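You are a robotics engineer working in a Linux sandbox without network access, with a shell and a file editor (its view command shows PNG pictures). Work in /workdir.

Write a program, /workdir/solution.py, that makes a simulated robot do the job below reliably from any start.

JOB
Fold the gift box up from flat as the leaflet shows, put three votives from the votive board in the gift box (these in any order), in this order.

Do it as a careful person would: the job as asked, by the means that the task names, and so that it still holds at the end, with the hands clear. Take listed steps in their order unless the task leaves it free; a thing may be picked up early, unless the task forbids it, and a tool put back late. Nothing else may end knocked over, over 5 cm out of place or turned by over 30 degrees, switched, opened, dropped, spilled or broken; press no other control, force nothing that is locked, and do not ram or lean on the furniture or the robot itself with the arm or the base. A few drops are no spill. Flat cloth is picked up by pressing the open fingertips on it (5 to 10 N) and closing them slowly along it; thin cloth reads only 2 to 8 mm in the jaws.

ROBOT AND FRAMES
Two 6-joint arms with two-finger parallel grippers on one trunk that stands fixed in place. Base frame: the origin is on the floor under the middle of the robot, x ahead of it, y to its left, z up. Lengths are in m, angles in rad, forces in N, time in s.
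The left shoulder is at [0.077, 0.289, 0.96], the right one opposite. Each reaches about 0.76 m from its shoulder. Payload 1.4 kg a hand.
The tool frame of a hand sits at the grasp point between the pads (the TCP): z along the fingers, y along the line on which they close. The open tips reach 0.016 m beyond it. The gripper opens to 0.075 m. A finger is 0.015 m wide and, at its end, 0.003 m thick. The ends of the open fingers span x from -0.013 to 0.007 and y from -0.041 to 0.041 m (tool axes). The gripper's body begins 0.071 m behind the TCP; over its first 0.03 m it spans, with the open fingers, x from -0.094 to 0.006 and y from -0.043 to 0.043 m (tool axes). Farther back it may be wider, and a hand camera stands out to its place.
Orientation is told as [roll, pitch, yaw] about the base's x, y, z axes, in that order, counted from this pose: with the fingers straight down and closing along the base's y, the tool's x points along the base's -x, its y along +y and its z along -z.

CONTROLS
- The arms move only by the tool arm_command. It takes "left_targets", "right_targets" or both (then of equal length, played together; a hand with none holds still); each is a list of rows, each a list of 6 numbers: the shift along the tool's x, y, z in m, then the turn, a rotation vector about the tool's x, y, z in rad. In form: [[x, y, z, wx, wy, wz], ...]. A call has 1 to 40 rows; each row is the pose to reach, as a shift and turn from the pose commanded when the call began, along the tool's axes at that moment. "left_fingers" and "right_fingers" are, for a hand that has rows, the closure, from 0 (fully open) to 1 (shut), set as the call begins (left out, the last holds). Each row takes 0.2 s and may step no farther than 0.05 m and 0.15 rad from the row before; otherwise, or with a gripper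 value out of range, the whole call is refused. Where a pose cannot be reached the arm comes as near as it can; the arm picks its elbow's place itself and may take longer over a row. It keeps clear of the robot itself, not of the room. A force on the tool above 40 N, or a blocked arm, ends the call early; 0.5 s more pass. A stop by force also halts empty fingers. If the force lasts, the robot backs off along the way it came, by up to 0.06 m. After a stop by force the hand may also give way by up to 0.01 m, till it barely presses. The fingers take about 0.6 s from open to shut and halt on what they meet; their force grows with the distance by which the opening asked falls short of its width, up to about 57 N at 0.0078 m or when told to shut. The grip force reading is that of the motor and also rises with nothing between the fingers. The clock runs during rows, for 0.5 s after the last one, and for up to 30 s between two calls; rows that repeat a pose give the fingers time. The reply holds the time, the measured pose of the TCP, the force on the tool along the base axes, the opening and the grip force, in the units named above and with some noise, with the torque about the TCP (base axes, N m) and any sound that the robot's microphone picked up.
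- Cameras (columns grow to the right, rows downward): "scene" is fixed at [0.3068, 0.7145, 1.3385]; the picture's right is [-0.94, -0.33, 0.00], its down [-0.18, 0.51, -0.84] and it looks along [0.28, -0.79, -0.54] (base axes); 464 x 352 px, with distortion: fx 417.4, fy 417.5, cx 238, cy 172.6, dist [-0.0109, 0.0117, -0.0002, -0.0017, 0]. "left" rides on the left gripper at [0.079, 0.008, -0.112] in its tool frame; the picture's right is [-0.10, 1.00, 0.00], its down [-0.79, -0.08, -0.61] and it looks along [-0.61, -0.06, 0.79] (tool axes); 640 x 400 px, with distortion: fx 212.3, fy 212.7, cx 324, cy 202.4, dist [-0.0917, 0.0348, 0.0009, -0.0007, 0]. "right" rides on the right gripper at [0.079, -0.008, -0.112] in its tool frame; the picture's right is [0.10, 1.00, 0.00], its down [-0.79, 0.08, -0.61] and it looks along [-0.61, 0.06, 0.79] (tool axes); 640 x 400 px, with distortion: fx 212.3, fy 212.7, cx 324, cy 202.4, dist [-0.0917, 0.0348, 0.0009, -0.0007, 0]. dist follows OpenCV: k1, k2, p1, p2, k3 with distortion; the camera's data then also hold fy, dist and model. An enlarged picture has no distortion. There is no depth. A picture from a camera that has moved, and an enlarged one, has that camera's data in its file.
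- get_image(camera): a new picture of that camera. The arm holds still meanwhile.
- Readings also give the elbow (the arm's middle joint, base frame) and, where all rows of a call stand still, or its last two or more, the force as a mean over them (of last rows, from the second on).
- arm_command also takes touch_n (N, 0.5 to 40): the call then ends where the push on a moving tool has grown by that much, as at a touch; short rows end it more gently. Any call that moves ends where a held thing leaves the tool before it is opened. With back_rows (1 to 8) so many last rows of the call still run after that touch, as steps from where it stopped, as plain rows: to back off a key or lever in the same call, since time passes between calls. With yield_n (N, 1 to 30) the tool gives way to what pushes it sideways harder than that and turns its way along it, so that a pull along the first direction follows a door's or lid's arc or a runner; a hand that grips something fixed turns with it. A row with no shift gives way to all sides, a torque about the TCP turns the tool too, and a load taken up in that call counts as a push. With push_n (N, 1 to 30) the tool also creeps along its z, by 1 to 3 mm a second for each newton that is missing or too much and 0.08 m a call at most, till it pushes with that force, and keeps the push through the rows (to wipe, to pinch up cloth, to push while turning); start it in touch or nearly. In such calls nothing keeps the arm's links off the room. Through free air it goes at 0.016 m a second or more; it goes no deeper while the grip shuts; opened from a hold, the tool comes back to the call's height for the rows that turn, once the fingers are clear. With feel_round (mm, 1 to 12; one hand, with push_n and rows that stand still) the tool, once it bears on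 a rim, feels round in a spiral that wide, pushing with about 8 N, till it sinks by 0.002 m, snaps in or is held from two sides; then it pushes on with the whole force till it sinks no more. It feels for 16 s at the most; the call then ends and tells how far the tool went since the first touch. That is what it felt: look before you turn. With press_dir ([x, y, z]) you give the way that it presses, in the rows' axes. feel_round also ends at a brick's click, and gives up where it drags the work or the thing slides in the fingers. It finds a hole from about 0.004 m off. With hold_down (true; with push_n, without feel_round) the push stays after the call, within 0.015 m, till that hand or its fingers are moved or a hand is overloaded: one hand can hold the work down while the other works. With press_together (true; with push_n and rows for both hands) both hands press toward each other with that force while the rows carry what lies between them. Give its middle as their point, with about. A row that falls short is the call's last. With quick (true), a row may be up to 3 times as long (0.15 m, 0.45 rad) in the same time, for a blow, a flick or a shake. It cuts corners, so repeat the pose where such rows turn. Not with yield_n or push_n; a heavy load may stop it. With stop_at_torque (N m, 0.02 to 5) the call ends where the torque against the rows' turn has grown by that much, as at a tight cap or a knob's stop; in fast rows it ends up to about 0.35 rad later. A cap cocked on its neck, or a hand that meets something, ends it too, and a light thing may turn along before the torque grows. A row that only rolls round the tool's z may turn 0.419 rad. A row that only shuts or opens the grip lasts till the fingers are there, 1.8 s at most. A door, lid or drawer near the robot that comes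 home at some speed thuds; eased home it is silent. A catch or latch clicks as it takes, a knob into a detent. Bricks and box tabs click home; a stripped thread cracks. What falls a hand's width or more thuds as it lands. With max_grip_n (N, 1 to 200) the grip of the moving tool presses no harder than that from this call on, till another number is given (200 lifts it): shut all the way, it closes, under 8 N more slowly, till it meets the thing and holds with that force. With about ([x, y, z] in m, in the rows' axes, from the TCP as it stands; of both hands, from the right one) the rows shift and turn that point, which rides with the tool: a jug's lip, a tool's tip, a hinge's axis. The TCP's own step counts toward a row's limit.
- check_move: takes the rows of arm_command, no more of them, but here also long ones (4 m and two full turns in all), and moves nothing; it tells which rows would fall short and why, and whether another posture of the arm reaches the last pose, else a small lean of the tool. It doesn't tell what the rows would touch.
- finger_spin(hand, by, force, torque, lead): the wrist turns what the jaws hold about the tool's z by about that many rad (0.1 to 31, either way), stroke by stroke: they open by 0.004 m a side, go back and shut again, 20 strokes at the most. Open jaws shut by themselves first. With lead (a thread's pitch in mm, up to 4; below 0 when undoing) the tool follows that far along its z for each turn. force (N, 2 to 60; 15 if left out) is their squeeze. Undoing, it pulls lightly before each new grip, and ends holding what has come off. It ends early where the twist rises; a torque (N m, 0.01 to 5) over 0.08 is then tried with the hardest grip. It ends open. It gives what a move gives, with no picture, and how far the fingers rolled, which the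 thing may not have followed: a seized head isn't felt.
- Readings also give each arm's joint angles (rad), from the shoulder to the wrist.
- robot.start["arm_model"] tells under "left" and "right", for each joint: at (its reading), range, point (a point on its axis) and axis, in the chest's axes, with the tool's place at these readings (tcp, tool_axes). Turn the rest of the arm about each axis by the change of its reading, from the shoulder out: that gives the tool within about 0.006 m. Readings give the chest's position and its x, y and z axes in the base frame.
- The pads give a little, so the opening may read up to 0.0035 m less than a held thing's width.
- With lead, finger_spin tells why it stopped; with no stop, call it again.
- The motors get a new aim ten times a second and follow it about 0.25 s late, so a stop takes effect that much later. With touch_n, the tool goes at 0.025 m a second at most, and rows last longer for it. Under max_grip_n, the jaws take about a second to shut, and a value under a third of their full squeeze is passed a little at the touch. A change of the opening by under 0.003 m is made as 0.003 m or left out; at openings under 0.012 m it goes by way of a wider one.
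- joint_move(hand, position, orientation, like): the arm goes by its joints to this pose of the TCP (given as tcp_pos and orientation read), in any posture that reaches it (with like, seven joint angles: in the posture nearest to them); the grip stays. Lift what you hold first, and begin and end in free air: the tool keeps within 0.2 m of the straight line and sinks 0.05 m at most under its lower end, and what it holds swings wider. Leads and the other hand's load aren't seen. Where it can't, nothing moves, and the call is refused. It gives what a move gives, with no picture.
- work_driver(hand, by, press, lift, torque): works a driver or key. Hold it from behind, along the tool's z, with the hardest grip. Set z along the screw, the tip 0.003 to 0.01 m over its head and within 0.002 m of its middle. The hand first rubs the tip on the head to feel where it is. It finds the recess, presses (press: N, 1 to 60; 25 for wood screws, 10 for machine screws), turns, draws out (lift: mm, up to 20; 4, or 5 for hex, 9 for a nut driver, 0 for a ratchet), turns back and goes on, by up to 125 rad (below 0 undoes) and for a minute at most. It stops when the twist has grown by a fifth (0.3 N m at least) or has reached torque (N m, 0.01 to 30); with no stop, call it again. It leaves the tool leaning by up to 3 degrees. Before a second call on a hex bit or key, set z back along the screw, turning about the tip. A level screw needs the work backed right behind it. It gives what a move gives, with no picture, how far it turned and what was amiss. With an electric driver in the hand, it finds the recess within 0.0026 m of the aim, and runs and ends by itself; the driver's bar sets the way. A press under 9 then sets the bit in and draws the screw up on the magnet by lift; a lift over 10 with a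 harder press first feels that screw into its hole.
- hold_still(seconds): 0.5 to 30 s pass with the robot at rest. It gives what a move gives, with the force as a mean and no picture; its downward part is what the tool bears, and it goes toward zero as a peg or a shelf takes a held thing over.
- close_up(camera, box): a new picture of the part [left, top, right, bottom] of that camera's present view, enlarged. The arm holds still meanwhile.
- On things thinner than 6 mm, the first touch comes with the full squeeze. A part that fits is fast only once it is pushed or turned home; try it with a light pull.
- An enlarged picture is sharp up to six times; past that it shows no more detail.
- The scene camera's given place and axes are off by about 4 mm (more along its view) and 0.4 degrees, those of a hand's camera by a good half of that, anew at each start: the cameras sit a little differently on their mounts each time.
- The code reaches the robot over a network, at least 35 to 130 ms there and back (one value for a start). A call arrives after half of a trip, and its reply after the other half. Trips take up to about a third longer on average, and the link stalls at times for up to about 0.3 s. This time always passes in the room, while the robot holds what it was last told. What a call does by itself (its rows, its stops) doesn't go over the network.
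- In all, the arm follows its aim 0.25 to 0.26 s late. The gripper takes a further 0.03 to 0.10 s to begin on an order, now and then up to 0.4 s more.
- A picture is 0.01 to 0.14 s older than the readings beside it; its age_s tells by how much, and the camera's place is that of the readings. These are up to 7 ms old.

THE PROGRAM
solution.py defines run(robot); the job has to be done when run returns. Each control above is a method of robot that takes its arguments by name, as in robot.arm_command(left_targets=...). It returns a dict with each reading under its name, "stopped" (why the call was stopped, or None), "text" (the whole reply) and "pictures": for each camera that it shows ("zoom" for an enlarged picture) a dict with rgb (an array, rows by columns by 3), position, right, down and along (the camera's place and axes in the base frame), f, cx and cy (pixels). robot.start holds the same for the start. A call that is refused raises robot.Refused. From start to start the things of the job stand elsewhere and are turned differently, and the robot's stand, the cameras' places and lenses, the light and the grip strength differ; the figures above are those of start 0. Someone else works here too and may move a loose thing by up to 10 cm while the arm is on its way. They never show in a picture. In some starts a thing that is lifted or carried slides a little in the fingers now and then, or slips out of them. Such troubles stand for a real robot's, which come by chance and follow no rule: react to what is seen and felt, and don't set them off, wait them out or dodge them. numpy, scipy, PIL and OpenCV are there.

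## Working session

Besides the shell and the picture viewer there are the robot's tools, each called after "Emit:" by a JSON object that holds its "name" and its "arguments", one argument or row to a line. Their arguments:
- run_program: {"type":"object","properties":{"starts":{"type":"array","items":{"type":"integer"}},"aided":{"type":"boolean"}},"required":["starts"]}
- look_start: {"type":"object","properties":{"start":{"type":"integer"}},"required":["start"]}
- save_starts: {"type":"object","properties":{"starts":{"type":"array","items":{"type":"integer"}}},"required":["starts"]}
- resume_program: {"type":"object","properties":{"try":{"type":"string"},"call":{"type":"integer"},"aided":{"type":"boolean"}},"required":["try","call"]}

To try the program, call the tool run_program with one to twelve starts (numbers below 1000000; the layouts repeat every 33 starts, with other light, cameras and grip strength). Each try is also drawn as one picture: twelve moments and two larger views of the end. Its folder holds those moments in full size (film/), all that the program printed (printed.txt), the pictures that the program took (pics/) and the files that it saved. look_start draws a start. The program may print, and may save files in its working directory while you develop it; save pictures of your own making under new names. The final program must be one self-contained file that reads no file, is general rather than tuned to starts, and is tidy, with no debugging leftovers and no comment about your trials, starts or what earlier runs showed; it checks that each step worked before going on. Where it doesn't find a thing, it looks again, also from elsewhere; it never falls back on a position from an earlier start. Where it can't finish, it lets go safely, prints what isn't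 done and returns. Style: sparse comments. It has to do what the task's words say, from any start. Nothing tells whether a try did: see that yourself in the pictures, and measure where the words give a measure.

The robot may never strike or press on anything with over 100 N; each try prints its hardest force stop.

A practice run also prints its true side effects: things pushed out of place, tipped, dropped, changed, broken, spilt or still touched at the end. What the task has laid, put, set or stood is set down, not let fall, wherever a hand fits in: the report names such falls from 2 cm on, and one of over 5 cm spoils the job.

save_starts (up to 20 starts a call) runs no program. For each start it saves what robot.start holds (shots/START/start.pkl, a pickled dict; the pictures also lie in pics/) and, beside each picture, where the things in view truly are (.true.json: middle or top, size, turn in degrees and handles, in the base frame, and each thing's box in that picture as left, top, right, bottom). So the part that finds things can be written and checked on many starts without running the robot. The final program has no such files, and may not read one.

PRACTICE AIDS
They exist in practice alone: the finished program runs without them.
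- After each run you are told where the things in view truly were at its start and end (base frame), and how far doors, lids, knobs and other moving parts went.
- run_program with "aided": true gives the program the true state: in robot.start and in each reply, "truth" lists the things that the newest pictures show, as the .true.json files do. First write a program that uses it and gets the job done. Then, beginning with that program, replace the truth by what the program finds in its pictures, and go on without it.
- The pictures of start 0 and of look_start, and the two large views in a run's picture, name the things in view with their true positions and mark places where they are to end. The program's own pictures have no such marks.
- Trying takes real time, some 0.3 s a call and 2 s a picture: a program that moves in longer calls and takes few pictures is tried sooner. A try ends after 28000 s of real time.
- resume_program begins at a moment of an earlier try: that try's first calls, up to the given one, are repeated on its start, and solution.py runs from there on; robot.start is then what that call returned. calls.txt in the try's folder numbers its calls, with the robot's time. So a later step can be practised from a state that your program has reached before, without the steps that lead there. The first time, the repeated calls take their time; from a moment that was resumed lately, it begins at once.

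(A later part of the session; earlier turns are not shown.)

```bash
cd /workdir && cat src/job1.py src/job2.py
```

```text
L, R = SIDES
WORLD = np.eye(4)
PARK = {L: (300, 420, 980), R: (300, -340, 980)}
STAND_X = 0.175
SHIFTS = np.dstack(np.mgrid[-0.08:0.16:0.005, -0.056:0.3:0.008])


def hand(frame, p, head, lean=0, tilt=0):
    """Fingertip pose at p (mm). The fingers' bulge faces head; they point that way by lean, to its left by tilt."""
    a = np.radians([head, tilt, lean])
    return frame @ pose(rot((0, 0, a[0])) @ rot((a[1], 0, 0)) @ rot((0, -a[2], 0)) @ DOWN, np.array(p) / 1000)


def by_finger(T, finger, opening):
    """The hand's pose that puts one finger's tip (1 or -1 along the tool's y) at T."""
    return T @ pose(p=(0, -finger * opening / 2000, 0))


def crease(frame, name, along=0):
    """Frame on the table under a crease: x along it, y toward the box's middle."""
    _, at, axis, _ = PANELS[name]
    return frame @ pose(np.c_[-axis, np.cross(axis, UP), UP], at * (1, 1, 0) - axis * along / 1000)


def bearing(v):
    return np.degrees(np.arctan2(v[1], v[0]))


class Bench(Rig):
    """Finds the things on the table and moves the box about between them."""
    board = None

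    def park(self, side):
        self.fly(side, hand(WORLD, PARK[side], 0))

    def framed(self, place):
        return box_frame((place[0], place[1], self.box.x[2], place[2]))

    def outline(self, place):
        x = self.box.x.copy()
        x[PLACE] = place
        frames, points = panel_frames(x)[RIM[0][::3]], RIM[1][::3]
        return (np.einsum("nij,nj->ni", frames[:, :3, :3], points) + frames[:, :3, 3])[:, :2]

    def sight(self, side, *stands):
        """Looks at the box from the first of the stands (in its frame) that shows it, else from above."""
        arm = self.arms[side]
        for stand in stands + (((-20, -30, 190), 90 if side == L else 150, 10), ((20, -60, 240), 120, 15)):
            T = arm.eased(hand(self.box.frame, *stand))
            if arm.ease(T):
                self.fly(side, T)
                if self.look(side):
                    return
        raise Trouble("the box is not where it was")

    def calibrate(self, side, stands):
        arm, views = self.arms[side], []
        for stand in stands:
            self.fly(side, arm.eased(hand(self.box.frame, *stand)), fingers={side: WIDE}, max_grip_n=200)
            views.append(self.view(side))
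            if not self.look(side, views[-1]):
                self.sight(side)
        self.box.sight_fingers(views)

    def find_blank(self):
        box = self.box
        for stand in (None, ((330, 150, 1030), 0, 5), ((330, 0, 1030), 10, 10), ((330, 300, 1030), -10, 10)):
            if stand:
                self.fly(L, hand(WORLD, *stand))
            view, found = self.view(L), []
            for y in (0.0, 0.15, 0.3):
                for yaw in np.radians((-120, -90, -60)):
                    x = np.r_[0.46, y, 0.74, yaw, box.x[4:]]
                    found.append(box.climb(view, x, PLACE, (0.04, 0.04, 0.2), 2))
            box.x = max(found, key=lambda f: f[1])[0]
            box.x[3] = box.x[3] % np.pi - np.pi
            box.forget(PLACE, (0.03, 0.03, 0.11))
            if self.look(L, view):
                return
        raise Trouble("no flat box in sight")

    def votive_tops(self, view):
        found = view.votives(self.box.x, self.box.x[2] + 0.004 + VOTIVE_HEIGHT)
        dev_votives(self, found)  #DEV
        return found

    def spot_votives(self, view):
        return [p[:2] for p in self.votive_tops(view)]

    def find_board(self):
        arm, shoulder = self.arms[L], self.arms[L].chain.point[0]
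        aim = self.box.x[:2] - (0, 0.33) if self.board is None else self.board.mean(0)
        for swing, short in ((0, 0.17), (12, 0.12), (-12, 0.12), (0, 0.06)):
            head = bearing(aim - shoulder[:2]) + swing
            reach = min(np.linalg.norm(aim - shoulder[:2]) - short, 0.52)
            p = shoulder[:2] + reach * np.array([np.cos(np.radians(head)), np.sin(np.radians(head))])
            self.fly(L, arm.eased(hand(WORLD, np.r_[p * 1000, 1000], head, 30)))
            found = self.spot_votives(self.view(L))
            if len(found) >= 3:
                self.board = np.array(found)
                return
            aim = np.mean(found, 0) if found else aim
        if self.board is None:
            raise Trouble("three votives are not in sight")

    def survey(self):
        self.park(R)
        self.find_blank()
        self.calibrate(L, (((-40, -40, 170), 80, 15), ((-50, -50, 110), 20, 15), ((-20, -50, 90), 130, 15), ((-50, -40, 60), 40, 0)))
        # The table is known to be there, and free, only about as far as the blank lay.
        outline = self.outline(self.box.x[PLACE])
        self.near_x, self.left_y = outline[:, 0].min(), outline[:, 1].max() + 0.012
        self.far_x = max(outline[:, 0].max() + 0.01, self.box.x[0] + 0.165)
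        self.find_board()

    def find_again(self):
        self.box.forget(PLACE, (0.03, 0.03, 0.2))
        for name in CREASE:
            if name[0] in ("wall", "ear") and abs(self.box.angle("wall", name[1])) > 3:
                self.box.expect(name, self.box.angle(*name), 20 if name[0] == "ear" else 10)
        self.sight(L)
        self.park(L)

    def crowding(self, points):
        """By how much an outline comes too near the board."""
        along = np.linalg.svd(self.board - self.board.mean(0))[2]
        return np.maximum(0.074 - np.min([np.abs((points - p) @ along.T).max(-1).min(-1) for p in self.board], 0), 0)

    def cramp(self, place, support, pull):
        """A cost for each of the SHIFTS of a place: the box is to lie well on the table and clear of the board."""
        points = self.outline(place) + SHIFTS[:, :, None]
        x, y, crowding = points[..., 0], points[..., 1], self.crowding(points)
        cramps = (self.near_x + support - place[0] - SHIFTS[..., 0], STAND_X - x.min(2), x.max(2) - self.far_x,
                  0.6 * (y.max(2) - self.left_y), crowding - 0.018, 0.5 * crowding)
        return 12 * np.maximum(cramps, 0).sum(0) + pull * np.linalg.norm(SHIFTS * (1.5, 1), axis=2)

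    def near_place(self, y, yaw, support=0.075):
        place = np.array([max(self.near_x + support, 0.37), y, np.radians(yaw)])
        return place + np.r_[SHIFTS.reshape(-1, 2)[self.cramp(place, support, 1).argmin()], 0]

    def route(self, place, support):
        """The least cramped way to a place, in short steps."""
        start = self.box.x[PLACE]
        count = int(max(np.linalg.norm((place - start)[:2]) / 0.03, abs(place[2] - start[2]) / 0.11)) + 1
        line = list(np.linspace(start, place, count + 1)[1:]) + [place] * min(count - 1, 7)
        totals = [100 * np.linalg.norm(SHIFTS, axis=2)]
        for p in line[:-1]:
            totals.append(cv2.erode(totals[-1], np.ones((7, 5))) + self.cramp(p, support, 0.15))
        shift, route = np.zeros(2), [place]
        for p, total in zip(line[-2::-1], totals[:0:-1]):
            near = (np.abs(SHIFTS - shift) < (0.016, 0.017)).all(2)
            shift = SHIFTS[near][total[near].argmin()]
            if np.abs(p + np.r_[shift, 0] - route[0]).max() > 1e-6:
                route.insert(0, p + np.r_[shift, 0])
        return route

    def room(self, T, opening, votives, frame=None):
        """How clear a hand stays of the table, of the votives and, if its frame is given, of the box."""
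        points = [(x, finger * (opening / 2 + y), -h) for h, thick in ((0, 2), (15, 5), (30, 7), (45, 13), (60, 20), (85, 31))
                  for x in (5, -0.45 * h, -5 - 0.9 * h) for y in (0, thick) for finger in (-1, 1)]
        points = apply(T, np.array(points + [(81, 0, -136)]) / 1000)
        height = points[:, 2] - self.box.x[2]
        gaps = [height] + [np.maximum(np.linalg.norm(points[:, :2] - p, axis=1) - VOTIVE_RADIUS, height - VOTIVE_HEIGHT - BOARD_HEIGHT)
                           for p in votives]
        if frame is not None:
            beyond = (np.abs(apply(inv(frame), points)[:, :2]) - (0.099, 0.0565)).max(1)
            gaps.append(np.maximum(np.abs(beyond) - 0.004, height - 0.057))
        gaps = np.min(gaps, 0)
        return min(gaps[:-1].min(), gaps[-1] - 0.024)

    def is_at(self, place, slack=1.0):
        miss = self.box.x[PLACE] - place
        return np.linalg.norm(miss[:2]) < 0.014 * slack and abs(miss[2]) < 0.09 * slack

    def drag(self, place):
        """Slides the flat blank by the fingertips."""
        arm, box = self.arms[L], self.box
        for _ in range(4):
            shift = np.r_[place[:2] - box.x[:2], 0]
            if np.linalg.norm(shift) < 0.014:
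                return
            T = arm.eased(hand(box.frame, (0, 0, 2), 90))
            self.fly(L, pose(p=UP * 0.04) @ T, fingers={L: 0}, max_grip_n=10)
            self.go({L: T}, step=0.01)
            self.go({L: T}, {L: -7 * UP})
            self.go({L: pose(p=shift) @ T}, {L: 3 * unit(shift) - 7 * UP}, step=0.008); rep(self,'dragged')  #DEV
            box.x[:2] += 0.85 * (arm.tip - T)[:2, 3]
            box.forget(PLACE, (0.02, 0.02, 0.12))
            self.release(L, WIDE, 0.05)
            self.sight(L, ((-40, -40, 110), 60, 10))

    def carry(self, side, place, support=0.075):
        """Slides the box to place by a long wall, with a new hold wherever the arm's reach ends."""
        arm, box = self.arms[side], self.box
        for _ in range(7):
            if self.is_at(place):
                return
            route = self.route(place, support)
            frames = [box.frame] + [self.framed(p) for p in route]

            def steps(hold):
                q = arm.joints_for(pose(p=UP * 0.05) @ frames[0] @ hold)
                for i, frame in enumerate(frames):
                    q = None if q is None else arm.joints_for(frame @ hold, q)
                    if q is None or q[2] < 0.62:
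                        return i - 1
                return len(route)

            holds = [(s, hand(WORLD, (u, s * 57.5, 36), head, lean)) for lean in (3, 18, -15, 32) for u in (0, -55, 55)
                     for s in (-1, 1) if box.angle("wall", s) > 60 for head in (0, 180)]
            reaches = [steps(hold) for _, hold in holds]
            (s, hold), count = holds[np.argmax(reaches)], max(reaches)
            print('carry',s,hold[:3,3].round(3),hold[:3,2].round(2),count,len(route),np.round(route[count-1],3))  #DEV
            if count < 1:
                raise Trouble("the box is out of reach")
            T = box.frame @ pose(p=(0, s * 0.04 * np.cos(np.radians(box.angle("wall", s))), 0)) @ hold
            self.fly(side, pose(p=UP * 0.05) @ T, fingers={side: 34}, max_grip_n=200)
            self.go({side: T}, step=0.015)
            self.settle(side, 0.003, 2)
            if 0.8 < self.grip(side, 20, 4) < 6:
                self.go({side: [frame @ hold for frame in frames[1:count + 1]]}, step=0.015, turn=0.08)
                self.settle(side, 0.004, 2)
                self.place_by(side, hold, route[count - 1][2])
            rep(self,'carried',side)  #DEV
            self.release(side, 34, 0.06)
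            if not self.look(side):
                self.sight(side)
        if not self.is_at(place, 2):
            raise Trouble("the box does not follow the hand")

    def place_by(self, side, hold, yaw):
        """Takes the box's place from the hand that holds it."""
        T = self.arms[side].tip @ inv(hold)
        turn = (np.arctan2(T[1, 0], T[0, 0]) - yaw + np.pi) % (2 * np.pi) - np.pi
        self.box.x[PLACE] = T[0, 3], T[1, 3], yaw + turn
        self.box.forget(PLACE, (0.01, 0.01, 0.07))


class Walls(Bench):
    """Raises the long walls with one hand."""
    ROLL = 27

    def finger_in(self, frame, finger):
        arm = self.arms[L]
        return apply(inv(frame) @ arm.tip, (0, finger * arm.opening / 2000, 0)) * 1000

    def stance(self, frame, s, folding, least_lean=4):
        """How much of the needed force the arm has for a wall, with the crease frame and the lean that give it."""
        arm, found = self.arms[L], []
        for lean in (3, -6, 10, 18) if folding else (least_lean, 11, 18):
            for u in (-40, -65, -85, 0, 40):
                K = crease(frame, ("wall", s), -s * u)
                if folding:
                    poses = [hand(K, (0, y, z), 90 + 90 * s, lean, s * t) for y, z, t in ((-28, 70, 0), (15, 45, 15), (42, 20, 12))]
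                    force = -25 * UP
                else:
                    poses = [by_finger(hand(K, (0, 16, 3), 90 + 90 * s, lean, s * t), -s, 68) for t in (-3, self.ROLL + 3)]
                    force = np.r_[K[:3, 1] * 3.5 - UP * 28, 0, -s * 0.04, 0]
                found.append((min(arm.strength(T, force) for T in poses), K, lean))
                if found[-1][0] > 1.12:
                    return found[-1]
        return max(found, key=lambda f: f[0])

    def stroke(self, s, squeeze, thrust, least_lean=4):
        """One finger holds the card down inside the crease, the other takes the wall's edge; the hand rolls over."""
        arm, box, inner, roll = self.arms[L], self.box, -s, self.ROLL
        share, K, lean = self.stance(box.frame, s, False, least_lean)
        if not share:
            raise Trouble("a long wall is out of reach")
        angle = np.radians(box.angle("wall", s))
        edge, height = 53 * np.cos(angle), 53 * np.sin(angle)
        opening = min(WIDE - 0.5, edge + 24)
        y = min(18, opening - edge - 3.5)

        def at(y, z, tilt, opening):
            return by_finger(hand(K, (0, y, z), 90 + 90 * s, lean, inner * tilt), inner, opening)

        def press(down, inward, share):
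            return {L: np.r_[K[:3, 1] * inward - UP * down, 0, inner * (share - 0.5) * arm.opening / 1000, 0]}

        above, before = 14 + max(height, 0), box.frame
        self.fly(L, at(y, above + 25, 3, opening), fingers={L: opening}, max_grip_n=200)
        self.go({L: at(y, above, 3, opening)}, step=0.02)
        if not self.look(L) or np.linalg.norm((box.frame - before)[:3, 3]) > 0.015:
            return
        K = box.frame @ inv(before) @ K
        box.forget(PLACE, (0.012, 0.012, 0.06))
        box.expect(("wall", s), min(np.degrees(angle) + 15, 60), 15)
        self.go({L: at(y, 8, 3, opening)}, step=0.01)
        self.settle(L, 0.001); rep(self,'hover')  #DEV
        self.go({L: at(y, -1, 3, opening)}, step=0.003)
        z = self.finger_in(K, inner)[2]
        self.go({L: at(y, z, 3, opening)}, press(28, 2, 0.85)); rep(self,'press')  #DEV
        self.go({L: at(y, z, 3, y + edge)}, press(28, thrust + 0.5, 0.85), fingers={L: 0}, max_grip_n=squeeze, hold=4); rep(self,'shut')  #DEV
        y = self.finger_in(K, inner)[1]
        for tilt, turn in ((roll / 2, 0.04), (roll, 0.025)):
            self.go({L: at(y, z, -tilt, arm.opening - 1.5)}, press(28, thrust, 1.1), turn=turn); rep(self,f'roll{tilt:.0f}')  #DEV
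        width = np.inf
        for _ in range(4 if angle > 0.43 else 0):
            if not 25 < arm.opening < width - 1:
                break
            width, y = arm.opening, self.finger_in(K, inner)[1]
            self.go({L: at(y, z, -roll, width - 10)}, press(18, 3, 1.0), fingers={L: 0}, max_grip_n=20); rep(self,'close')  #DEV
        y = self.finger_in(K, inner)[1]
        self.go({L: at(y, z, -roll, WIDE)}, press(20, -1, 1.0), fingers={L: WIDE}, step=0.015, max_grip_n=200); rep(self,'open')  #DEV
        y = self.finger_in(K, inner)[1]
        self.go({L: at(y, z, -roll, WIDE)}, press(3, -1, 1.0))
        self.go({L: [at(y, z + 12, -roll, WIDE), at(y + 5, 75, -3, WIDE)]}, step=0.03); rep(self,'off')  #DEV

    def overfold(self, s, newtons):
        """Takes a half raised wall by its edge and presses it down onto the base, so that it springs back upright."""
        arm, box = self.arms[L], self.box
        share, K, lean = self.stance(box.frame, s, True)
        if not share:
            raise Trouble("a long wall is out of reach")
        angle = np.radians(box.angle("wall", s) - 2)

        def at(y, z, tilt=0):
            return hand(K, (0, y, z), 90 + 90 * s, lean, s * tilt)

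        def arc(degrees, tilt=15):
            return at(-45 * np.cos(np.radians(degrees)), 1 + 45 * np.sin(np.radians(degrees)), tilt)

        def press(down, inward):
            return {L: K[:3, 1] * inward - UP * down}

        y, z = -45 * np.cos(angle), 53 * np.sin(angle) - 8
        self.fly(L, at(y, z + 35), fingers={L: 30}, max_grip_n=200)
        self.go({L: at(y, z)}, step=0.015)
        self.settle(L)
        self.grip(L, 25, 4); rep(self,'pinch')  #DEV
        box.forget(PLACE, (0.015, 0.015, 0.11))
        box.expect(("wall", s), 86, 10)
        for e in (-1, 1):
            box.expect(("ear", s, e), -25, 12)
        self.go({L: arc(86, 0)}, press(6, 1), step=0.008); rep(self,'up')  #DEV
        self.go({L: arc(90, 5)}, press(20, 1), step=0.008); rep(self,'90')  #DEV
        self.go({L: arc(110)}, press(22, 4), step=0.006); rep(self,'110')  #DEV
        self.go({L: arc(130)}, press(22, 4), step=0.006, fingers={L: 0}, max_grip_n=12); rep(self,'130')  #DEV
        self.go({L: arc(150)}, press(22, 3), step=0.006, fingers={L: 0}, max_grip_n=8); rep(self,'150')  #DEV
        for down, degrees, tilt in ((26, 155, 10), (29, 160, 5), (31, 165, 0)):
            if down > newtons or self.last["stopped"] or arm.opening < 4:
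                break
            self.go({L: arc(degrees, tilt)}, press(down, 2), step=0.006, turn=0.05, hold=1); rep(self,f'p{down}')  #DEV
        self.go({L: [arc(125), arc(100), at(-2, 48)]}, press(3, 0), step=0.012, fingers={L: 18}, max_grip_n=200); rep(self,'back')  #DEV
        self.release(L, 35, 0.04)

    def wall_place(self, s):
        """Where the box is to lie for raising a long wall."""
        place = self.box.x[PLACE]
        if s < 0:
            places = [place] + [self.near_place(place[1] + dy, np.degrees(place[2]), support)
                                for support in (0.075, 0.06, 0.05) for dy in (0, 0.03)]
        else:
            places = [self.near_place(place[1] + dy, yaw, 0.065) for yaw in (-50, -43, -36) for dy in (0, -0.05)]
        return max(places, key=lambda p: min(1.08, *(self.stance(self.framed(p), s, folding)[0] for folding in (False, True))))

    def raise_wall(self, s):
        box, folds, firm, was_firm = self.box, 0, 0, False
        if s > 0:
            self.find_board()
        place = self.wall_place(s)
        for _ in range(18):
            angle = box.angle("wall", s)
            if folds and (angle > 82 or folds > 1 and angle > 70):
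                return
            if s > 0 and not self.is_at(place, 1.8):
                self.carry(L, place, 0.065)
            elif s < 0 and angle < 45 and np.linalg.norm(box.x[:2] - place[:2]) > 0.025:
                self.drag(place)
            if angle > 45:
                self.overfold(s, 28 + 3 * (s > 0 or folds))
                folds += 1
            elif angle > (2.5 if was_firm else 8):
                self.stroke(s, 12, 3.5)
                was_firm = False
            else:
                # An edge that lies flat on the table takes a firmer pinch.
                self.stroke(s, 17 + 3 * min(firm, 2), 6, (4, 8, 11)[firm % 3])
                firm, was_firm = firm + 1, True
            self.sight(L, ((-70, s * 65, 85), 5, 10), ((-50, s * 40, 110), 30, 10))
            state(self, f'wall{s}')  #DEV
        raise Trouble("a long wall does not stay up")
```

```bash
cd /workdir && cat src/job3.py
```

```text
END = ("outer", -1)


class Ends(Walls):
    """Closes the box's left end with the left hand while the right one holds the box."""
    closed = 0

    def end_stance(self, frame):
        """How easily both arms work at this place, with the left hand's lean and the right hand's hold."""
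        K = crease(frame, END, 15)
        spots = ((165, 75, 30), (98, 5, 30), (0, 90, 30), (-22, 19, 0))
        left = [(min(self.arms[L].ease(*[hand(K, (0, -r, z), 180, lean, -t) for r, z, t in spots]), 1.0) - 0.012 * lean, lean)
                for lean in (0, 8, 16)]
        right = []
        for u, z, lean in ((50, 18, 33), (55, 24, 40), (45, 30, 48)) + (() if self.closed else ((75, 20, 42),)):
            hold = hand(WORLD, (u, -57, z), 180, lean)
            bend = self.arms[R].ease(frame @ hold, pose(p=UP * 0.06) @ frame @ hold)
            cramp = min(self.room(frame @ hold, 32, self.board) - 0.005, 0)
            right.append((min(bend, 1.0) - 0.005 * lean + 30 * cramp, (u, z, lean)))
        ear = min(self.arms[L].ease(self.ear_pose(frame, 1, -10)), 0.8)
        left, right = max(left), max(right)
        return left[0] + right[0] + 0.4 * ear, left[1], right[1]

    def end_place(self):
        def merit(place):
            outline = self.outline(place)
            leftward = max(outline[:, 1].max() - self.left_y + 0.05, 0)
            return self.end_stance(self.framed(place))[0] - 0.3 * leftward - 25 * self.crowding(outline)

        return max((self.near_place(y, yaw, 0.058 if yaw > -80 else 0.07) for yaw in (-88, -78, -68) for y in (0.16, 0.1, 0.04)), key=merit)

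    def hold(self):
        """The right hand takes the front wall and presses the box to the table."""
        arm, box = self.arms[R], self.box
        _, self.lean, (u, z, lean) = self.end_stance(box.frame); print('end stance',self.lean,u,z,lean)  #DEV

        def at(z):
            return hand(box.frame, (u, -57 - min(z, 50) * np.cos(np.radians(box.angle("wall", -1))), z), 180, lean)

        self.fly(R, arm.eased(at(95), 0.5), fingers={R: 32}, max_grip_n=200)
        if not self.look(R):
            raise Trouble("the box is not where it was")
        self.go({R: [at(62), at(z)]}, step=0.015)
        self.settle(R, 0.002)
        if not 0.8 < self.grip(R, 30, 4) < 6:
            raise Trouble("the right hand missed the wall")
        self.held = arm.tip
        self.bear_down()
        self.anchor = box.x[:2] - arm.tip[:2, 3]; rep(self,'held',R)  #DEV

    def bear_down(self):
        self.send({R: [q for share in (0.25, 0.5, 0.75, 1) for q in self.arms[R].plan([self.held], share * -20 * UP, 1, 1)]})

    def push(self, path, force, step=0.008, **options):
        """The left hand pushes along path while the right one leans against it."""
        aims = self.arms[L].plan(path, force, step, 0.08)
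        return self.send({L: aims, R: self.arms[R].plan([self.held], -20 * UP - 0.6 * force * (1, 1, 0), 1, 1)}, **options)

    def ear_pose(self, frame, s, degrees, z=14, gap=0):
        """Shut fingers behind an ear that stands at that angle, with their tip leading."""
        c, n = np.cos(np.radians(degrees)), np.sin(np.radians(degrees))
        out, onward = np.array([-c, -s * n, 0]), np.array([n, -s * c, 0])
        p = (-99.8, s * 56.5, z) + np.interp(degrees, (90, 150), (35, 39)) * out - (4 + gap) * onward
        wrist_limit = bearing(apply(frame, p / 1000) - self.arms[L].chain.point[0]) - bearing(frame[:, 0]) + 104
        head = min(180 if s < 0 else np.clip(90 + degrees, 60, 180), wrist_limit)
        lead = 0.28 if s < 0 else np.interp(degrees, (45, 120), (0.1, 0.28))
        return frame @ pose(rot(np.cross(onward, UP) * lead) @ hand(WORLD, p, head)[:3, :3], p / 1000)

    def tuck_ear(self, s):
        arm, box, name = self.arms[L], self.box, ("ear", s, -1)

        def at(*spot):
            return arm.eased(self.ear_pose(box.frame, s, *spot), 0.55)

        stops = (-36, 0, 45, 90, 125, 149)
        self.fly(L, at(stops[0], 85, 18), fingers={L: 0}, max_grip_n=10)
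        self.go({L: at(stops[0], 14, 18)}, step=0.015); rep(self,'behind')  #DEV
        for start, stop in zip(stops, stops[1:]):
            a = np.radians(stop)
            force = box.frame[:3, :3] @ (np.sin(a), -s * np.cos(a), 0) * (1.5 + stop / 80) + UP * 0.5
            self.push([at(a) for a in np.arange(stop, start, -15)[::-1]], force); rep(self,f'ear{stop}')  #DEV
        self.go({L: [at(125), at(100, 16, 6), at(80, 30, 8), at(80, 80, 8)]}, step=0.02)
        box.expect(name, 88, 3)

    def square_back_wall(self):
        arm, B = self.arms[L], self.box.frame

        def at(v, z):
            return arm.eased(hand(B, (-70, v, z), 90), 0.6)

        self.fly(L, at(88, 85))
        self.go({L: at(84, 42)}, step=0.015)
        self.push([at(62, 42)], -1.5 * B[:3, 1]); rep(self,'squared')  #DEV
        self.go({L: [at(80, 44), at(80, 85)]}, step=0.02)
        self.box.expect(("wall", 1), 90, 3)
        self.box.expect(("wall", -1), 90, 3)

    def ears_out(self):
        """The sides whose ears still show against the table, seen from above the end."""
        box, out = self.box, []
        self.fly(L, self.arms[L].eased(hand(box.frame, (-85, 0, 85), 0)), fingers={L: WIDE}, max_grip_n=200)
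        view = self.view(L)
        self.look(L, view)
        to_camera = inv(view.place(box.x)[0])
        for s in (-1, 1):
            x, covers = box.x.copy(), []
            for degrees in (88, 30, 15, 0, -15, -30):
                x[CREASE["ear", s, -1]] = np.radians(degrees)
                covers.append(view.overlap(x, to_camera))
            out += [s] * bool(max(covers) > covers[0] + 350); print('  ears',s,np.round(np.array(covers)-covers[0]))  #DEV
        return out

    def tuck_ears(self):
        out = (-1, 1)
        for _ in range(3):
            for s in out:
                self.tuck_ear(s)
            self.square_back_wall()
            out = self.ears_out()
            if not out:
                return
        raise Trouble("an ear does not stay in")

    def at_end(self, r, z, tilt, opening, finger):
        """Puts the outer (1) or the inner finger (-1) r mm outside the end's crease; the fingers point inward by tilt."""
        return by_finger(hand(crease(self.box.frame, END, 15), (0, -r, z), 180, self.lean, -tilt), finger, opening)

    def inward(self, inward, down):
        return self.box.frame[:3, 0] * inward - UP * down

    def raise_flap(self):
        """The box is lifted so that a finger gets under the flap, which it then swings up."""
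        box, at, right = self.box, self.at_end, self.arms[R]
        self.fly(L, at(130, 70, 30, 70, 1), fingers={L: 70}, max_grip_n=200)
        pivot = pose(box.frame[:3, :3], self.held[:3, 3])
        self.go({R: self.held})
        self.go({R: pose(p=UP * 0.033) @ pivot @ pose(rot((0, 0.075, 0))) @ inv(pivot) @ self.held}, step=0.012)
        self.settle(R, 0.003, 2); rep(self,'lifted',R)  #DEV
        self.go({L: [at(r, z, 30, 70, 1) for r, z in ((124, 25), (112, 5), (98, 5))]}, step=0.01)
        self.settle(L); rep(self,'under')  #DEV
        if right.opening > 0.8:
            self.go({R: self.held}, step=0.008)
        if right.opening < 0.8 or right.tip[2, 3] > self.held[2, 3] + 0.008:
            print('  LOST HOLD',right.opening,right.tip[2,3]-self.held[2,3])  #DEV
            self.go({L: [at(r, z, 30, 70, 1) for r, z in ((135, 10), (150, 85))]}, step=0.015)
            self.release(R, 32, 0.07)
            box.forget(PLACE, (0.015, 0.015, 0.11))
            return self.hold()
        self.bear_down(); rep(self,'landed',R)  #DEV
        box.x[:2] = right.tip[:2, 3] + self.anchor
        arc = ((95, 22), (87, 38), (73, 53), (56, 68), (38, 80), (18, 88), (0, 90))
        self.push([at(r, z, 30, 70, 1) for r, z in arc], self.inward(0.5, -1)); rep(self,'raised')  #DEV
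        self.push([at(r, z, 30, 70, 1) for r, z in ((40, 90), (90, 90), (150, 85))], np.zeros(3), 0.02)
        box.expect(END, 48, 15)
        box.forget(PLACE, (0.005, 0.005, 0.04))
        self.look(L); rep(self,'off')  #DEV
        self.anchor = box.x[:2] - right.tip[:2, 3]

    def roll_flap(self):
        """The inner finger rolls the flap over the ears and down into the box."""
        at = self.at_end
        for name, degrees in ((END, 65), (("top", -1), 45), (("inner", -1), 35)):
            self.box.expect(name, degrees, 25)
        self.go({L: [at(118, 102, 30, 44, -1), at(81, 37, 30, 44, -1)]}, fingers={L: 44}, step=0.02, max_grip_n=200)
        self.push([at(r, z, 30, 44, -1) for r, z in ((68, 38), (54, 56), (40, 71), (18, 76), (3, 75))], self.inward(1.5, -1)); rep(self,'upright')  #DEV
        for degrees, newtons in ((5, 5), (15, 7), (30, 7), (45, 7), (60, 8), (75, 8), (90, 9), (100, 9)):
            c, n = np.cos(np.radians(degrees + 2)), np.sin(np.radians(degrees + 2))
            self.push([at(-21 * n, 54.5 + 21 * c, 28, 44, -1)], self.inward(max(newtons * c, 2.5), newtons * n)); rep(self,f'c2_{degrees}')  #DEV
        for z, tilt, opening, down in ((47, 18, 36, 8), (44, 8, 29, 8), (36, 5, 27, 6), (27, 3, 26, 5), (18, 0, 24, 4)):
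            self.push([at(-22, z, tilt, opening, -1)], self.inward(1.5, down), fingers={L: opening}, max_grip_n=200); rep(self,f'c3_{z}')  #DEV

    def click_home(self):
        """Squeezes the double wall flat; then the fingers slide down it and drag its tabs into the slots."""
        arm, at = self.arms[L], self.at_end
        for newtons in (7, 12, 5, 16, 7, 10):
            self.push([at(-7, 26, 0, 0, 1)], UP)
            if self.grip(L, 40, 10) < 7:
                break
            rep(self,'squeezed')  #DEV
            self.push([at(-5, 28, 0, 0, 1)], np.zeros(3), fingers={L: 13}, max_grip_n=200, hold=2); rep(self,'eased')  #DEV
            self.grip(L, newtons, 10); rep(self,'light')  #DEV
            squeeze = max(self.last["left_grip_force"], newtons)
            for more in (3, 8, 13):
                if self.clicks < 2 and arm.opening < 11.5 and arm.tip[2, 3] > self.box.x[2] + 0.012:
                    self.push([at(-5, 22, 0, 0, 1)], -min(squeeze + more, 30) * UP, 0.004); rep(self,'slid')  #DEV
            self.push([arm.tip], np.zeros(3))
            if self.clicks >= 2:
                break
            self.send({L: [arm.aim]}, 2, {L: 14}, max_grip_n=200)
        middle = self.finger_in(crease(self.box.frame, END), 0)[1]
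        self.release(L, 28, 0.075)
        if self.clicks < 2:
            raise Trouble("an end wall does not click home")
        return middle

    def press_top(self, middle):
        arm, K = self.arms[L], crease(self.box.frame, END)

        def at(z):
            return arm.eased(hand(K, (0, middle + 1, z), 90), 0.7)

        self.fly(L, at(78), fingers={L: 0}, max_grip_n=10)
        self.settle(L)
        self.go({L: at(56)}, step=0.005)
        for newtons in (11, 22, 0):
            self.push([at(56)], -newtons * UP, hold=1); rep(self,f'top{newtons}')  #DEV
        self.go({L: at(90)}, step=0.015)

    def close_end(self, number):
        box = self.box
        if self.closed >= number:
            return
        self.find_board()
        self.carry(L, self.end_place(), 0.06)
        self.sight(L, ((-130, -20, 110), 90, 5))
        self.park(L)
        if box.cov[OFFSET[R], OFFSET[R]].trace() > 0.003:
            self.calibrate(R, (((170, -40, 150), 140, 25), ((120, -10, 110), 160, 35), ((70, -10, 85), 175, 35)))
        self.hold(); state(self,'held')  #DEV
        # A flap that stays down is blocked by an ear.
        for _ in range(3):
            if box.angle(*END) < 25:
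                self.tuck_ears(); state(self,'ears')  #DEV
                self.raise_flap()
        if box.angle(*END) < 25:
            raise Trouble("an end flap stays down")
        self.clicks = 0; state(self,'flap')  #DEV
        self.roll_flap(); state(self,'rolled')  #DEV
        self.press_top(self.click_home())
        for name in (END, ("top", -1), ("inner", -1), ("wall", -1), ("wall", 1)):
            box.expect(name, 90, 1)
        self.closed += 1
        if self.closed == 1:
            box.swap_ends(); FLIP[0] = not FLIP[0]  #DEV
        self.park(L)
        self.release(R, 32, 0.08)
        self.park(R); state(self,'end')  #DEV
```

```bash
cd /workdir && cat src/job4.py src/dev.py src/main.py src/e1.py final.py sum.py
```

```text
class Job(Ends):
    """Puts the votives in the box with the right hand."""
    LIFT = pose(p=(0, 0, 0.075))
    LEANS = (3, 12, 22, 30, 36, 42)
    taken_at, placed = None, None

    def reach(self, p):
        return np.linalg.norm(p - self.arms[R].chain.point[0, :2])

    def way_round(self, p, z, lean, opening, others, frame):
        """The right hand's pose round a votive at p that has the most room; None if there is none."""
        arm, found = self.arms[R], []
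        if self.reach(p) > 0.47 + 0.0048 * lean:
            return None
        for swing in (0, 15, -15, 30, -30, 45, -45, 60, -60, 75, -75):
            head = bearing(p - arm.chain.point[0, :2]) + swing
            T = hand(pose(p=np.r_[p, self.box.x[2] + z]), (0, 0, 0), head, lean) @ pose(p=(-0.002, 0, 0.002))
            found.append((min(self.room(T, opening, others, frame), 0.012), T))
        return next((T for room, T in sorted(found, key=lambda f: -f[0]) if room > 0.004 and arm.ease(T, self.LIFT @ T) > 0.6), None)

    def free_slots(self, frame, inside):
        """Places in the box with their costs: the far ones first, and clear of the votives in it."""
        spots = np.array([(u, v, 0) for u in range(-62, 67, 2) for v in (0, 12, -12, 22, -22)])
        slots = apply(frame, spots / 1000)[:, :2]
        gaps = np.min([np.full(len(slots), 56.0)] + [1000 * np.linalg.norm(slots - p, axis=1) for p in inside], 0)
        costs, found = spots[:, 0] + 0.8 * np.abs(spots[:, 1]) + 3 * (56 - gaps), []
        for i in np.argsort(costs):
            if gaps[i] > 50.5 and all(np.linalg.norm(slots[i] - p) > 0.007 for _, p in found):
                found.append((costs[i], slots[i]))
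        return found

    def move_plan(self, p, goals, floors, others, frame, leans=LEANS):
        """The easiest way to move a votive to one of the goals: its cost, that goal and the poses that take and put it."""
        takes = [(z, lean, self.way_round(p, floors[0] + z, lean, 68, others, frame)) for z in (0.018, 0.029) for lean in leans]
        for cost, goal in goals:
            for z, lean, take in takes:
                put = None if take is None else self.way_round(goal, floors[1] + z, lean, 58, others, frame)
                if put is not None:
                    return cost + lean + 1000 * z, goal, (take, put)
        return 300, goals[0][1] if goals else p, None

    def box_plan(self, p, outside, inside, frame, leans=LEANS):
        floor = 2 * HALF if self.in_box(p, frame) else BOARD_HEIGHT
        goals = self.free_slots(frame, inside)[:12 + 30 * len(inside) // 2]
        return self.move_plan(p, goals, (floor, 2 * HALF), outside + inside, frame, leans)

    def nearer_plan(self, p, others):
        """For moving a far votive to an empty place on the board."""
        goals = [(0, spot) for spot in sorted(self.board, key=self.reach)
                 if self.reach(spot) < self.reach(p) - 0.04 and all(np.linalg.norm(spot - q) > 0.06 for q in others)]
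        return self.move_plan(p, goals, (BOARD_HEIGHT, BOARD_HEIGHT), others, self.box.frame, (30, 42, 47, 52, 57))

    def fill_cost(self, place):
        frame, outside, inside = self.framed(place), sorted(self.board, key=self.reach), []
        cost = 2000 * self.crowding(self.outline(place))
        while outside:
            plan = self.box_plan(outside.pop(0), outside, inside, frame)
            cost, inside = cost + plan[0], inside + [plan[1]]
        return cost

    def fill_place(self):
        places = [self.near_place(y, yaw, support) for yaw, support in ((-92, 0.072), (-112, 0.1)) for y in (0.12, 0.06, 0.0, -0.06)]
        return min(places, key=self.fill_cost)

    def view_of(self, p, distance):
        """The right hand points at a place on the table from that distance and takes a picture."""
        arm, target = self.arms[R], pose(p=np.r_[p, self.box.x[2] + 0.04])
        stands = [hand(target, (0, 0, 0), bearing(p - arm.chain.point[0, :2]), lean) @ pose(p=(0, 0, -distance)) for lean in range(5, 60, 10)]
        self.fly(R, next((T for T in stands if arm.ease(T) > 0.7), stands[-1]), fingers={R: WIDE}, max_grip_n=200)
        return self.view(R)

    def local(self, p, frame):
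        return apply(inv(frame), np.r_[p, 0])[:2]

    def in_box(self, p, frame):
        return (np.abs(self.local(p, frame)) < (0.085, 0.045)).all()

    def contents(self):
        self.box.forget(PLACE, (0.007, 0.007, 0.05))
        view = self.view_of(self.box.x[:2], 0.2)
        if not self.look(R, view):
            self.sight(R)
            view = self.view_of(self.box.x[:2], 0.2)
        return [p for p in self.spot_votives(view) if self.in_box(p, self.box.frame)]

    def loose_votives(self):
        """The votives outside the box, nearest first."""
        middle = self.board.mean(0)
        for p in (middle, self.box.x[:2], middle - (0.05, 0.15), middle + (0.1, 0.1), middle + (-0.12, 0.1)):
            found = [p for p in self.spot_votives(self.view_of(p, 0.22)) if not self.in_box(p, self.box.frame)]
            if found:
                return sorted(found, key=self.reach)
        raise Trouble("a votive is not to be seen")

    def pick(self, p, take):
        """Closes the right hand on the votive at p; tells whether it was there and is held."""
        arm, floor = self.arms[R], 2 * HALF if self.in_box(p, self.box.frame) else BOARD_HEIGHT
        top = np.r_[p, self.box.x[2] + floor + VOTIVE_HEIGHT]; print('stance',np.degrees(np.arccos(-take[2,2])).round(),(take[2,3]-top[2]).round(3))  #DEV
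        for back, slack in ((0.07, 0.02), (0, 0.015)):
            self.fly(R, pose(p=UP * 0.05) @ take @ pose(p=(0, 0, -back)), fingers={R: WIDE}, max_grip_n=200)
            view = self.view(R)
            seen = [q for q in self.votive_tops(view) if np.linalg.norm((q - top)[:2]) < slack]
            if not seen:
                return False
            eye, level = view.place(self.box.x)[0][:3, 3], top[2] + np.clip(seen[0][2] - top[2], -0.1 * back, 0.05 * back)
            found = eye + (seen[0] - eye) * (level - eye[2]) / (seen[0][2] - eye[2])
            take, top = pose(p=found - top) @ take, found
        self.go({R: take}, step=0.012, fingers={R: 68})
        self.settle(R, 0.002, 3); rep(self,'round',R)  #DEV
        if arm.tip[2, 3] < take[2, 3] + 0.008 and 40 < self.grip(R, 25, 48) < 50:
            self.taken_at = take; rep(self,'gripped',R)  #DEV
            return True
        self.release(R, 68, 0.06)
        return False

    def set_down(self, T):
        """Lowers the held votive to T and lets go; tells whether it was still held there."""
        arm = self.arms[R]
        for rise, step in ((self.LIFT[2, 3], 0.02), (0.012, 0.015), (0.003, 0.004)):
            if arm.opening > 40:
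                self.go({R: pose(p=UP * rise) @ T}, step=step)
                self.settle(R, 0.002, 3); rep(self,'moved',R)  #DEV
        held = arm.opening > 40
        if held:
            self.go({R: T}, {R: -2 * UP}, step=0.002); rep(self,'put',R)  #DEV
        self.taken_at = None
        self.release(R, 58, 0.06)
        return held

    def transfer(self, p, take, put):
        """Carries a votive over; it goes back to where it stood if the box has been moved meanwhile."""
        box, before = self.box, self.box.frame
        into_box, spot = self.in_box(put[:2, 3], before), self.local(put[:2, 3], before)
        if not self.pick(p, take):
            return
        arrived = not self.go({R: [self.LIFT @ self.taken_at, self.LIFT @ put]}, step=0.025)["stopped"]
        if arrived and into_box:
            box.forget(PLACE, (0.006, 0.006, 0.04))
            arrived = self.look(R) and np.linalg.norm((box.frame - before)[:3, 3]) < 0.025
            put = box.frame @ inv(before) @ put
        if not (arrived and self.arms[R].ease(put, self.LIFT @ put)):
            self.set_down(self.taken_at)
        elif self.set_down(put) and into_box:
            self.placed.append(spot)

    def look_over(self, put, inside):
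        """Places the box and the votives in it anew, with the arm much as it will be in setting one down."""
        self.fly(R, self.LIFT @ put @ pose(p=(0, 0, -0.02)))
        view = self.view(R)
        self.box.forget(PLACE, (0.006, 0.006, 0.02))
        seen = self.spot_votives(view) if self.look(R, view) else []
        return [next((s for s in seen if np.linalg.norm(s - q) < 0.02), q) for q in inside]

    def move_in(self, p, outside, inside):
        poses = self.box_plan(p, outside, inside, self.box.frame)[2]
        if poses:
            inside = self.look_over(poses[1], inside)
            poses = self.box_plan(p, outside, inside, self.box.frame)[2]
        poses = poses or self.nearer_plan(p, outside + inside)[2] or self.box_plan(p, outside, inside, self.box.frame, (47, 52))[2]
        if poses:
            self.transfer(p, *poses)
        return bool(poses)

    def fill(self):
        if self.placed is None:
            self.find_board()
            self.park(L)
            self.carry(R, self.fill_place(), 0.06)
            self.placed = []
        self.calibrate(R, (((70, -50, 190), 140, 20), ((90, -20, 110), 165, 45), ((30, -50, 105), 120, 35), ((-10, 0, 100), 175, 15)))
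        self.finish_fill()

    def finish_fill(self):
        box = self.box
        for _ in range(10):
            inside = self.contents(); state(self,'fill')  #DEV
            # One that slipped and fell in is taken up again and set down in its place.
            fallen = [p for p in inside if all(np.linalg.norm(self.local(p, box.frame) - q) > 0.024 for q in self.placed)]
            if fallen and len(inside) > len(self.placed):
                if not self.move_in(fallen[0], [], [p for p in inside if p is not fallen[0]]):
                    self.placed.append(self.local(fallen[0], box.frame))
            elif len(inside) >= 3:
                return
            else:
                loose = self.loose_votives()
                if not any(self.move_in(p, [q for q in loose if q is not p], inside) for p in loose):
                    raise Trouble("a votive is out of reach")
        raise Trouble("the votives are not all in the box")

    def let_go(self):
        """Sets down what is held and takes both hands away."""
        for side in SIDES:
            arm = self.arms[side]
            try:
                if side == R and self.taken_at is not None:
                    self.set_down(self.taken_at)
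                elif arm.tip[2, 3] < self.box.x[2] + 0.12:
                    self.release(side, min(arm.opening + 20, WIDE), 0.09)
                self.park(side)
            except (Trouble, self.robot.Refused) as why:
                print(f"The {side} hand could not be taken away: {why}")


def work(job):
    steps = [("finding the flat box and the votives", job.survey),
             ("raising the front wall", lambda: job.raise_wall(-1)),
             ("raising the back wall", lambda: job.raise_wall(1)),
             ("closing the first end", lambda: job.close_end(1)),
             ("closing the second end", lambda: job.close_end(2)),
             ("putting the votives in", job.fill)]
    for i, (name, step) in enumerate(steps):
        for attempt in range(3):
            try:
                if attempt and i:
                    job.find_again()
                step()
                break
            except (Trouble, job.robot.Refused) as why:
                print(f"Trouble in {name}: {why}")
                import traceback;print(traceback.format_exc()[-700:]);state(job,'trouble')  #DEV
                if attempt >= RETRIES[0]: return job.let_go()  #DEV
                job.let_go()
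        else:
            print("Not done: " + ", ".join(name for name, _ in steps[i:]))
            return
    job.let_go()
    print("The box is folded and holds three votives.")


def run(robot):
    work(Job(robot))

np.set_printoptions(suppress=True,linewidth=200)
import builtins,os,pickle,glob
_log=open('log.txt','w')
def print(*a): builtins.print(*a,file=_log,flush=True)
def tbox(g):
    b=[t for t in g.truth if t['name']=='gift box'][0]
    y=b['yaw'] if b['yaw']<0 else b['yaw']-180
    return pose(rot([0,0,np.radians(y)]),[b['centre'][0],b['centre'][1],0.74])
HIDE=set();PREC=[0]
def angles(g):
    if not hasattr(g,'truth'): return ''
    d={''.join(w[0] for w in t['name'].split()[2:]):t['now'] for t in g.truth if 'now' in t}
    b=[t for t in g.truth if t['name']=='gift box']
    return ' '.join(f'{k}={v:.{PREC[0]}f}' for k,v in sorted(d.items()) if abs(v)>0.9 and k not in HIDE)+(f" box {b[0]['centre'][0]:.3f} {b[0]['centre'][1]:.3f} {b[0]['yaw']:.0f}"+(f" t{b[0]['tilt']}" if b[0]['tilt'] else '') if b else '')
def tang(g,name):
    t=[t['now'] for t in g.truth if t['name']=='gift box '+name]
    return t[0] if t else np.nan
def short(k): return k[0][0]+''.join('-+'[i>0] for i in k[1:])
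def overlay(view,x,k=1):
    im=cv2.resize(view.cam.rgb[:,:,::-1],None,fx=k,fy=k,interpolation=cv2.INTER_CUBIC)
    fr=inv(view.place(x)[0])@panel_frames(x)
    for T,(_,_,_,o) in zip(fr,PANELS.values()):
        P=np.vstack([np.linspace(a,b,8) for a,b in zip(o,np.roll(o,-1,0))]);q=apply(T,P)
        if q[:,2].min()>.02: cv2.polylines(im,[np.round(((view.cam.pixels(q)+.5)*k-.5)*8).astype(np.int32)],True,(0,255,255),1,cv2.LINE_AA,3)
    for h in view.edges(x,3)[3]: cv2.circle(im,tuple(int(v) for v in np.round((h+.5)*k-.5)),1,(0,0,255),-1)
    return im
QUIET=[False];MUTE=set()
def dev_look(g,view,x,count):
    n=g.robot.n;cv2.imwrite(f'fit_{n:04d}'+'x'*(count<0)+'.jpg',overlay(view,x))
    sg=np.sqrt(np.diag(g.box.cov))
    if not QUIET[0]: print(f'  look#{n}',view.arm.side[0],count,f's{view.stray(x):.2f} {x[0]:.3f} {x[1]:.3f} {x[2]:.3f} {np.degrees(x[3]):.1f}',' '.join(f'{short(k)}={np.degrees(x[i]):.0f}'+(f'~{np.degrees(sg[i]):.0f}' if sg[i]>.035 else '') for k,i in CREASE.items() if abs(x[i])>.02),'| T',angles(g))
def zoom(g,p,half=60):
    cam=g.scene
    x,y=cam.project(np.array(p))
    half=half*cam.f[0]/417/np.linalg.norm(cam.T[:3,3]-p)*0.9
    w,h=half,half*0.76
    x=np.clip(x,w,cam.w-w-1);y=np.clip(y,h,cam.h-h-1)
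    g.note(g.robot.close_up(camera='scene',box=[int(x-w),int(y-h),int(x+w),int(y+h)]))
def tips(g,s,w=100):
    g.note(g.robot.close_up(camera=s,box=[320-w,int(185-w*.62),320+w,int(185+w*.62)]))
def rep(g,t,s='left'):
    a=g.arms[s];B=g.box.frame;T=inv(B)@a.tip;f=lambda k:' '.join(f'{v:.0f}' if i<1 and 0 else f'{v:.1f}' for i,v in enumerate(apply(T,(0,k*a.opening/2000,0))*1e3))
    print(f'   {t}: +[{f(1)}] -[{f(-1)}] al {np.degrees(np.arcsin(T[2,1])):.1f} w {a.opening:.1f} N {g.last[s+"_grip_force"]:.0f} F',(B[:3,:3].T@a.force).round().astype(int),angles(g))
class Counted:
    def __init__(s,robot,n=0): s._r=robot;s.n=n;s.start=robot.start;s.Refused=robot.Refused
    def __getattr__(s,k):
        f=getattr(s._r,k)
        def call(*a,**kw):
            s.n+=1;return f(*a,**kw)
        return call
KEEP=('offset','aim','sent','goal','way','seated')
def save(g,name,quiet=False):
    extra={k:v for k,v in g.__dict__.items() if not callable(v) and k not in('robot','arms','box','last','scene','truth','left','right')}
    pickle.dump(dict(start=g.robot.start,n=g.robot.n,arms={s:{k:getattr(a,k) for k in KEEP} for s,a in g.arms.items()},extra=extra,box=g.box.__dict__),open(f'ck_{name}.pkl','wb'))
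    if not quiet: print('CHECK',name,'call',g.robot.n)
def begin(robot,run=None,name=None,cls=None):
    robot=Counted(robot);cls=cls or globals().get('Job',Rig)
    if run is None:
        g=cls(robot);g.scene=Cam(robot.start['pictures']['scene']);return g
    d=pickle.load(open(glob.glob(f'/workdir/runs/{run}*/ck_{name}.pkl')[0],'rb'))
    now=robot.start;robot.start=d['start'];robot.n=d['n']
    g=cls(robot);g.note(now);g.scene=Cam(robot.start['pictures']['scene']);g.box.__dict__.update(d['box']);g.__dict__.update(d['extra'])
    for s,a in g.arms.items(): a.__dict__.update(d['arms'][s])
    return g
def tname(k):
    lr=lambda e:'left' if e<0 else 'right';fb=lambda s:'front' if s<0 else 'back'
    if k[0]=='wall': return fb(k[1])+' wall'
    if k[0]=='ear': return f'{lr(k[2])} {fb(k[1])} ear'
    return lr(k[1])+{'outer':' outer wall','top':' wall top','inner':' inner wall'}[k[0]]
FLIP=[False]
def sync(g,spread=2):
    g.note(g.robot.get_image(camera='scene'))
    for k in CREASE:
        t=tang(g,tname((k[0],)+tuple(-i for i in k[1:]) if FLIP[0] else k))
        if t==t: g.box.expect(k,t,spread)

def dev_votives(g,found):
    T=np.array([t['centre'] for t in getattr(g,'truth',[]) if t['name']=='votive']).reshape(-1,3)+(0,0,.023)
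    print('  votives',' '.join(str((p[:2]*1e3).round().astype(int))+(str(((p-T[np.linalg.norm(T-p,axis=1).argmin()])*1e3).round().astype(int)) if len(T) else '') for p in found))
COUNT={}
def state(g,name):
    COUNT[name]=COUNT.get(name,0)+1;name=f'{name}_{COUNT[name]}'
    save(g,name,True);print(f'> {name} #{g.robot.n} clicks {g.clicks}',angles(g))
RETRIES=[1]
def run(robot):
    try: work(begin(robot))
    except Exception:
        import traceback;print(traceback.format_exc()[-900:])
def run(robot):
    g=begin(robot,'090_start41','trouble_1');self=g;box=g.box
    try:
        g.let_go();g.find_again();g.close_end(1);print('> DONE')
    except Exception:
        import traceback;print(traceback.format_exc()[-900:])
import re,py_compile
out=[]
for f in 'base box arm job1 job2 job3 job4'.split():
    for line in open(f'src/{f}.py').read().split('\n'):
        if line.endswith('#DEV'):
            if '; ' not in line: continue
            line=line[:line.index('; ')]
        out.append(line)
text=re.sub(r'\n{4,}','\n\n\n','\n'.join(out)).rstrip()+'\n'
open('solution.py','w').write(text);py_compile.compile('solution.py',doraise=True)
print(len(text.split('\n')),'lines',[w for w in ('DEV','rep(','state(','dev_','truth') if w in text])
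import sys,glob,re
for d in sorted(glob.glob(f'runs/{sys.argv[1]}*')):
    out=[];last=None
    for l in open(d+'/log.txt'):
        l=l.strip()
        m=re.match(r'> ([a-z]+-?1?)_(\d+) #(\d+)',l)
        if m:
            k=m[1]
            if k.startswith('wall'):
                if k!=last: out.append('|'+k)
                a=[int(v) for v in re.findall(r'\b[fb]w=(-?\d+)',l)]
                out.append(str((max(a) if k=='wall-1' else min(a) if len(a)>1 else 0) if a else 0))
            elif k in('held','end','fill','trouble'): out.append(f'{k}_{m[2]}#{m[3]}')
            last=k
        elif l.startswith('TEXT'):
            out.append('<click>' if 'click' in l else '<'+re.sub(r'stopped in row \d+ |; the commanded.*|\(the readings.*| hand| the','',l[5:])[:70]+'>')
        elif re.match('Trouble|LOST|The |Not done|[A-Za-z]*Error',l): out.append('['+l[:90]+']')
    print(d[5:],' '.join(out))
```

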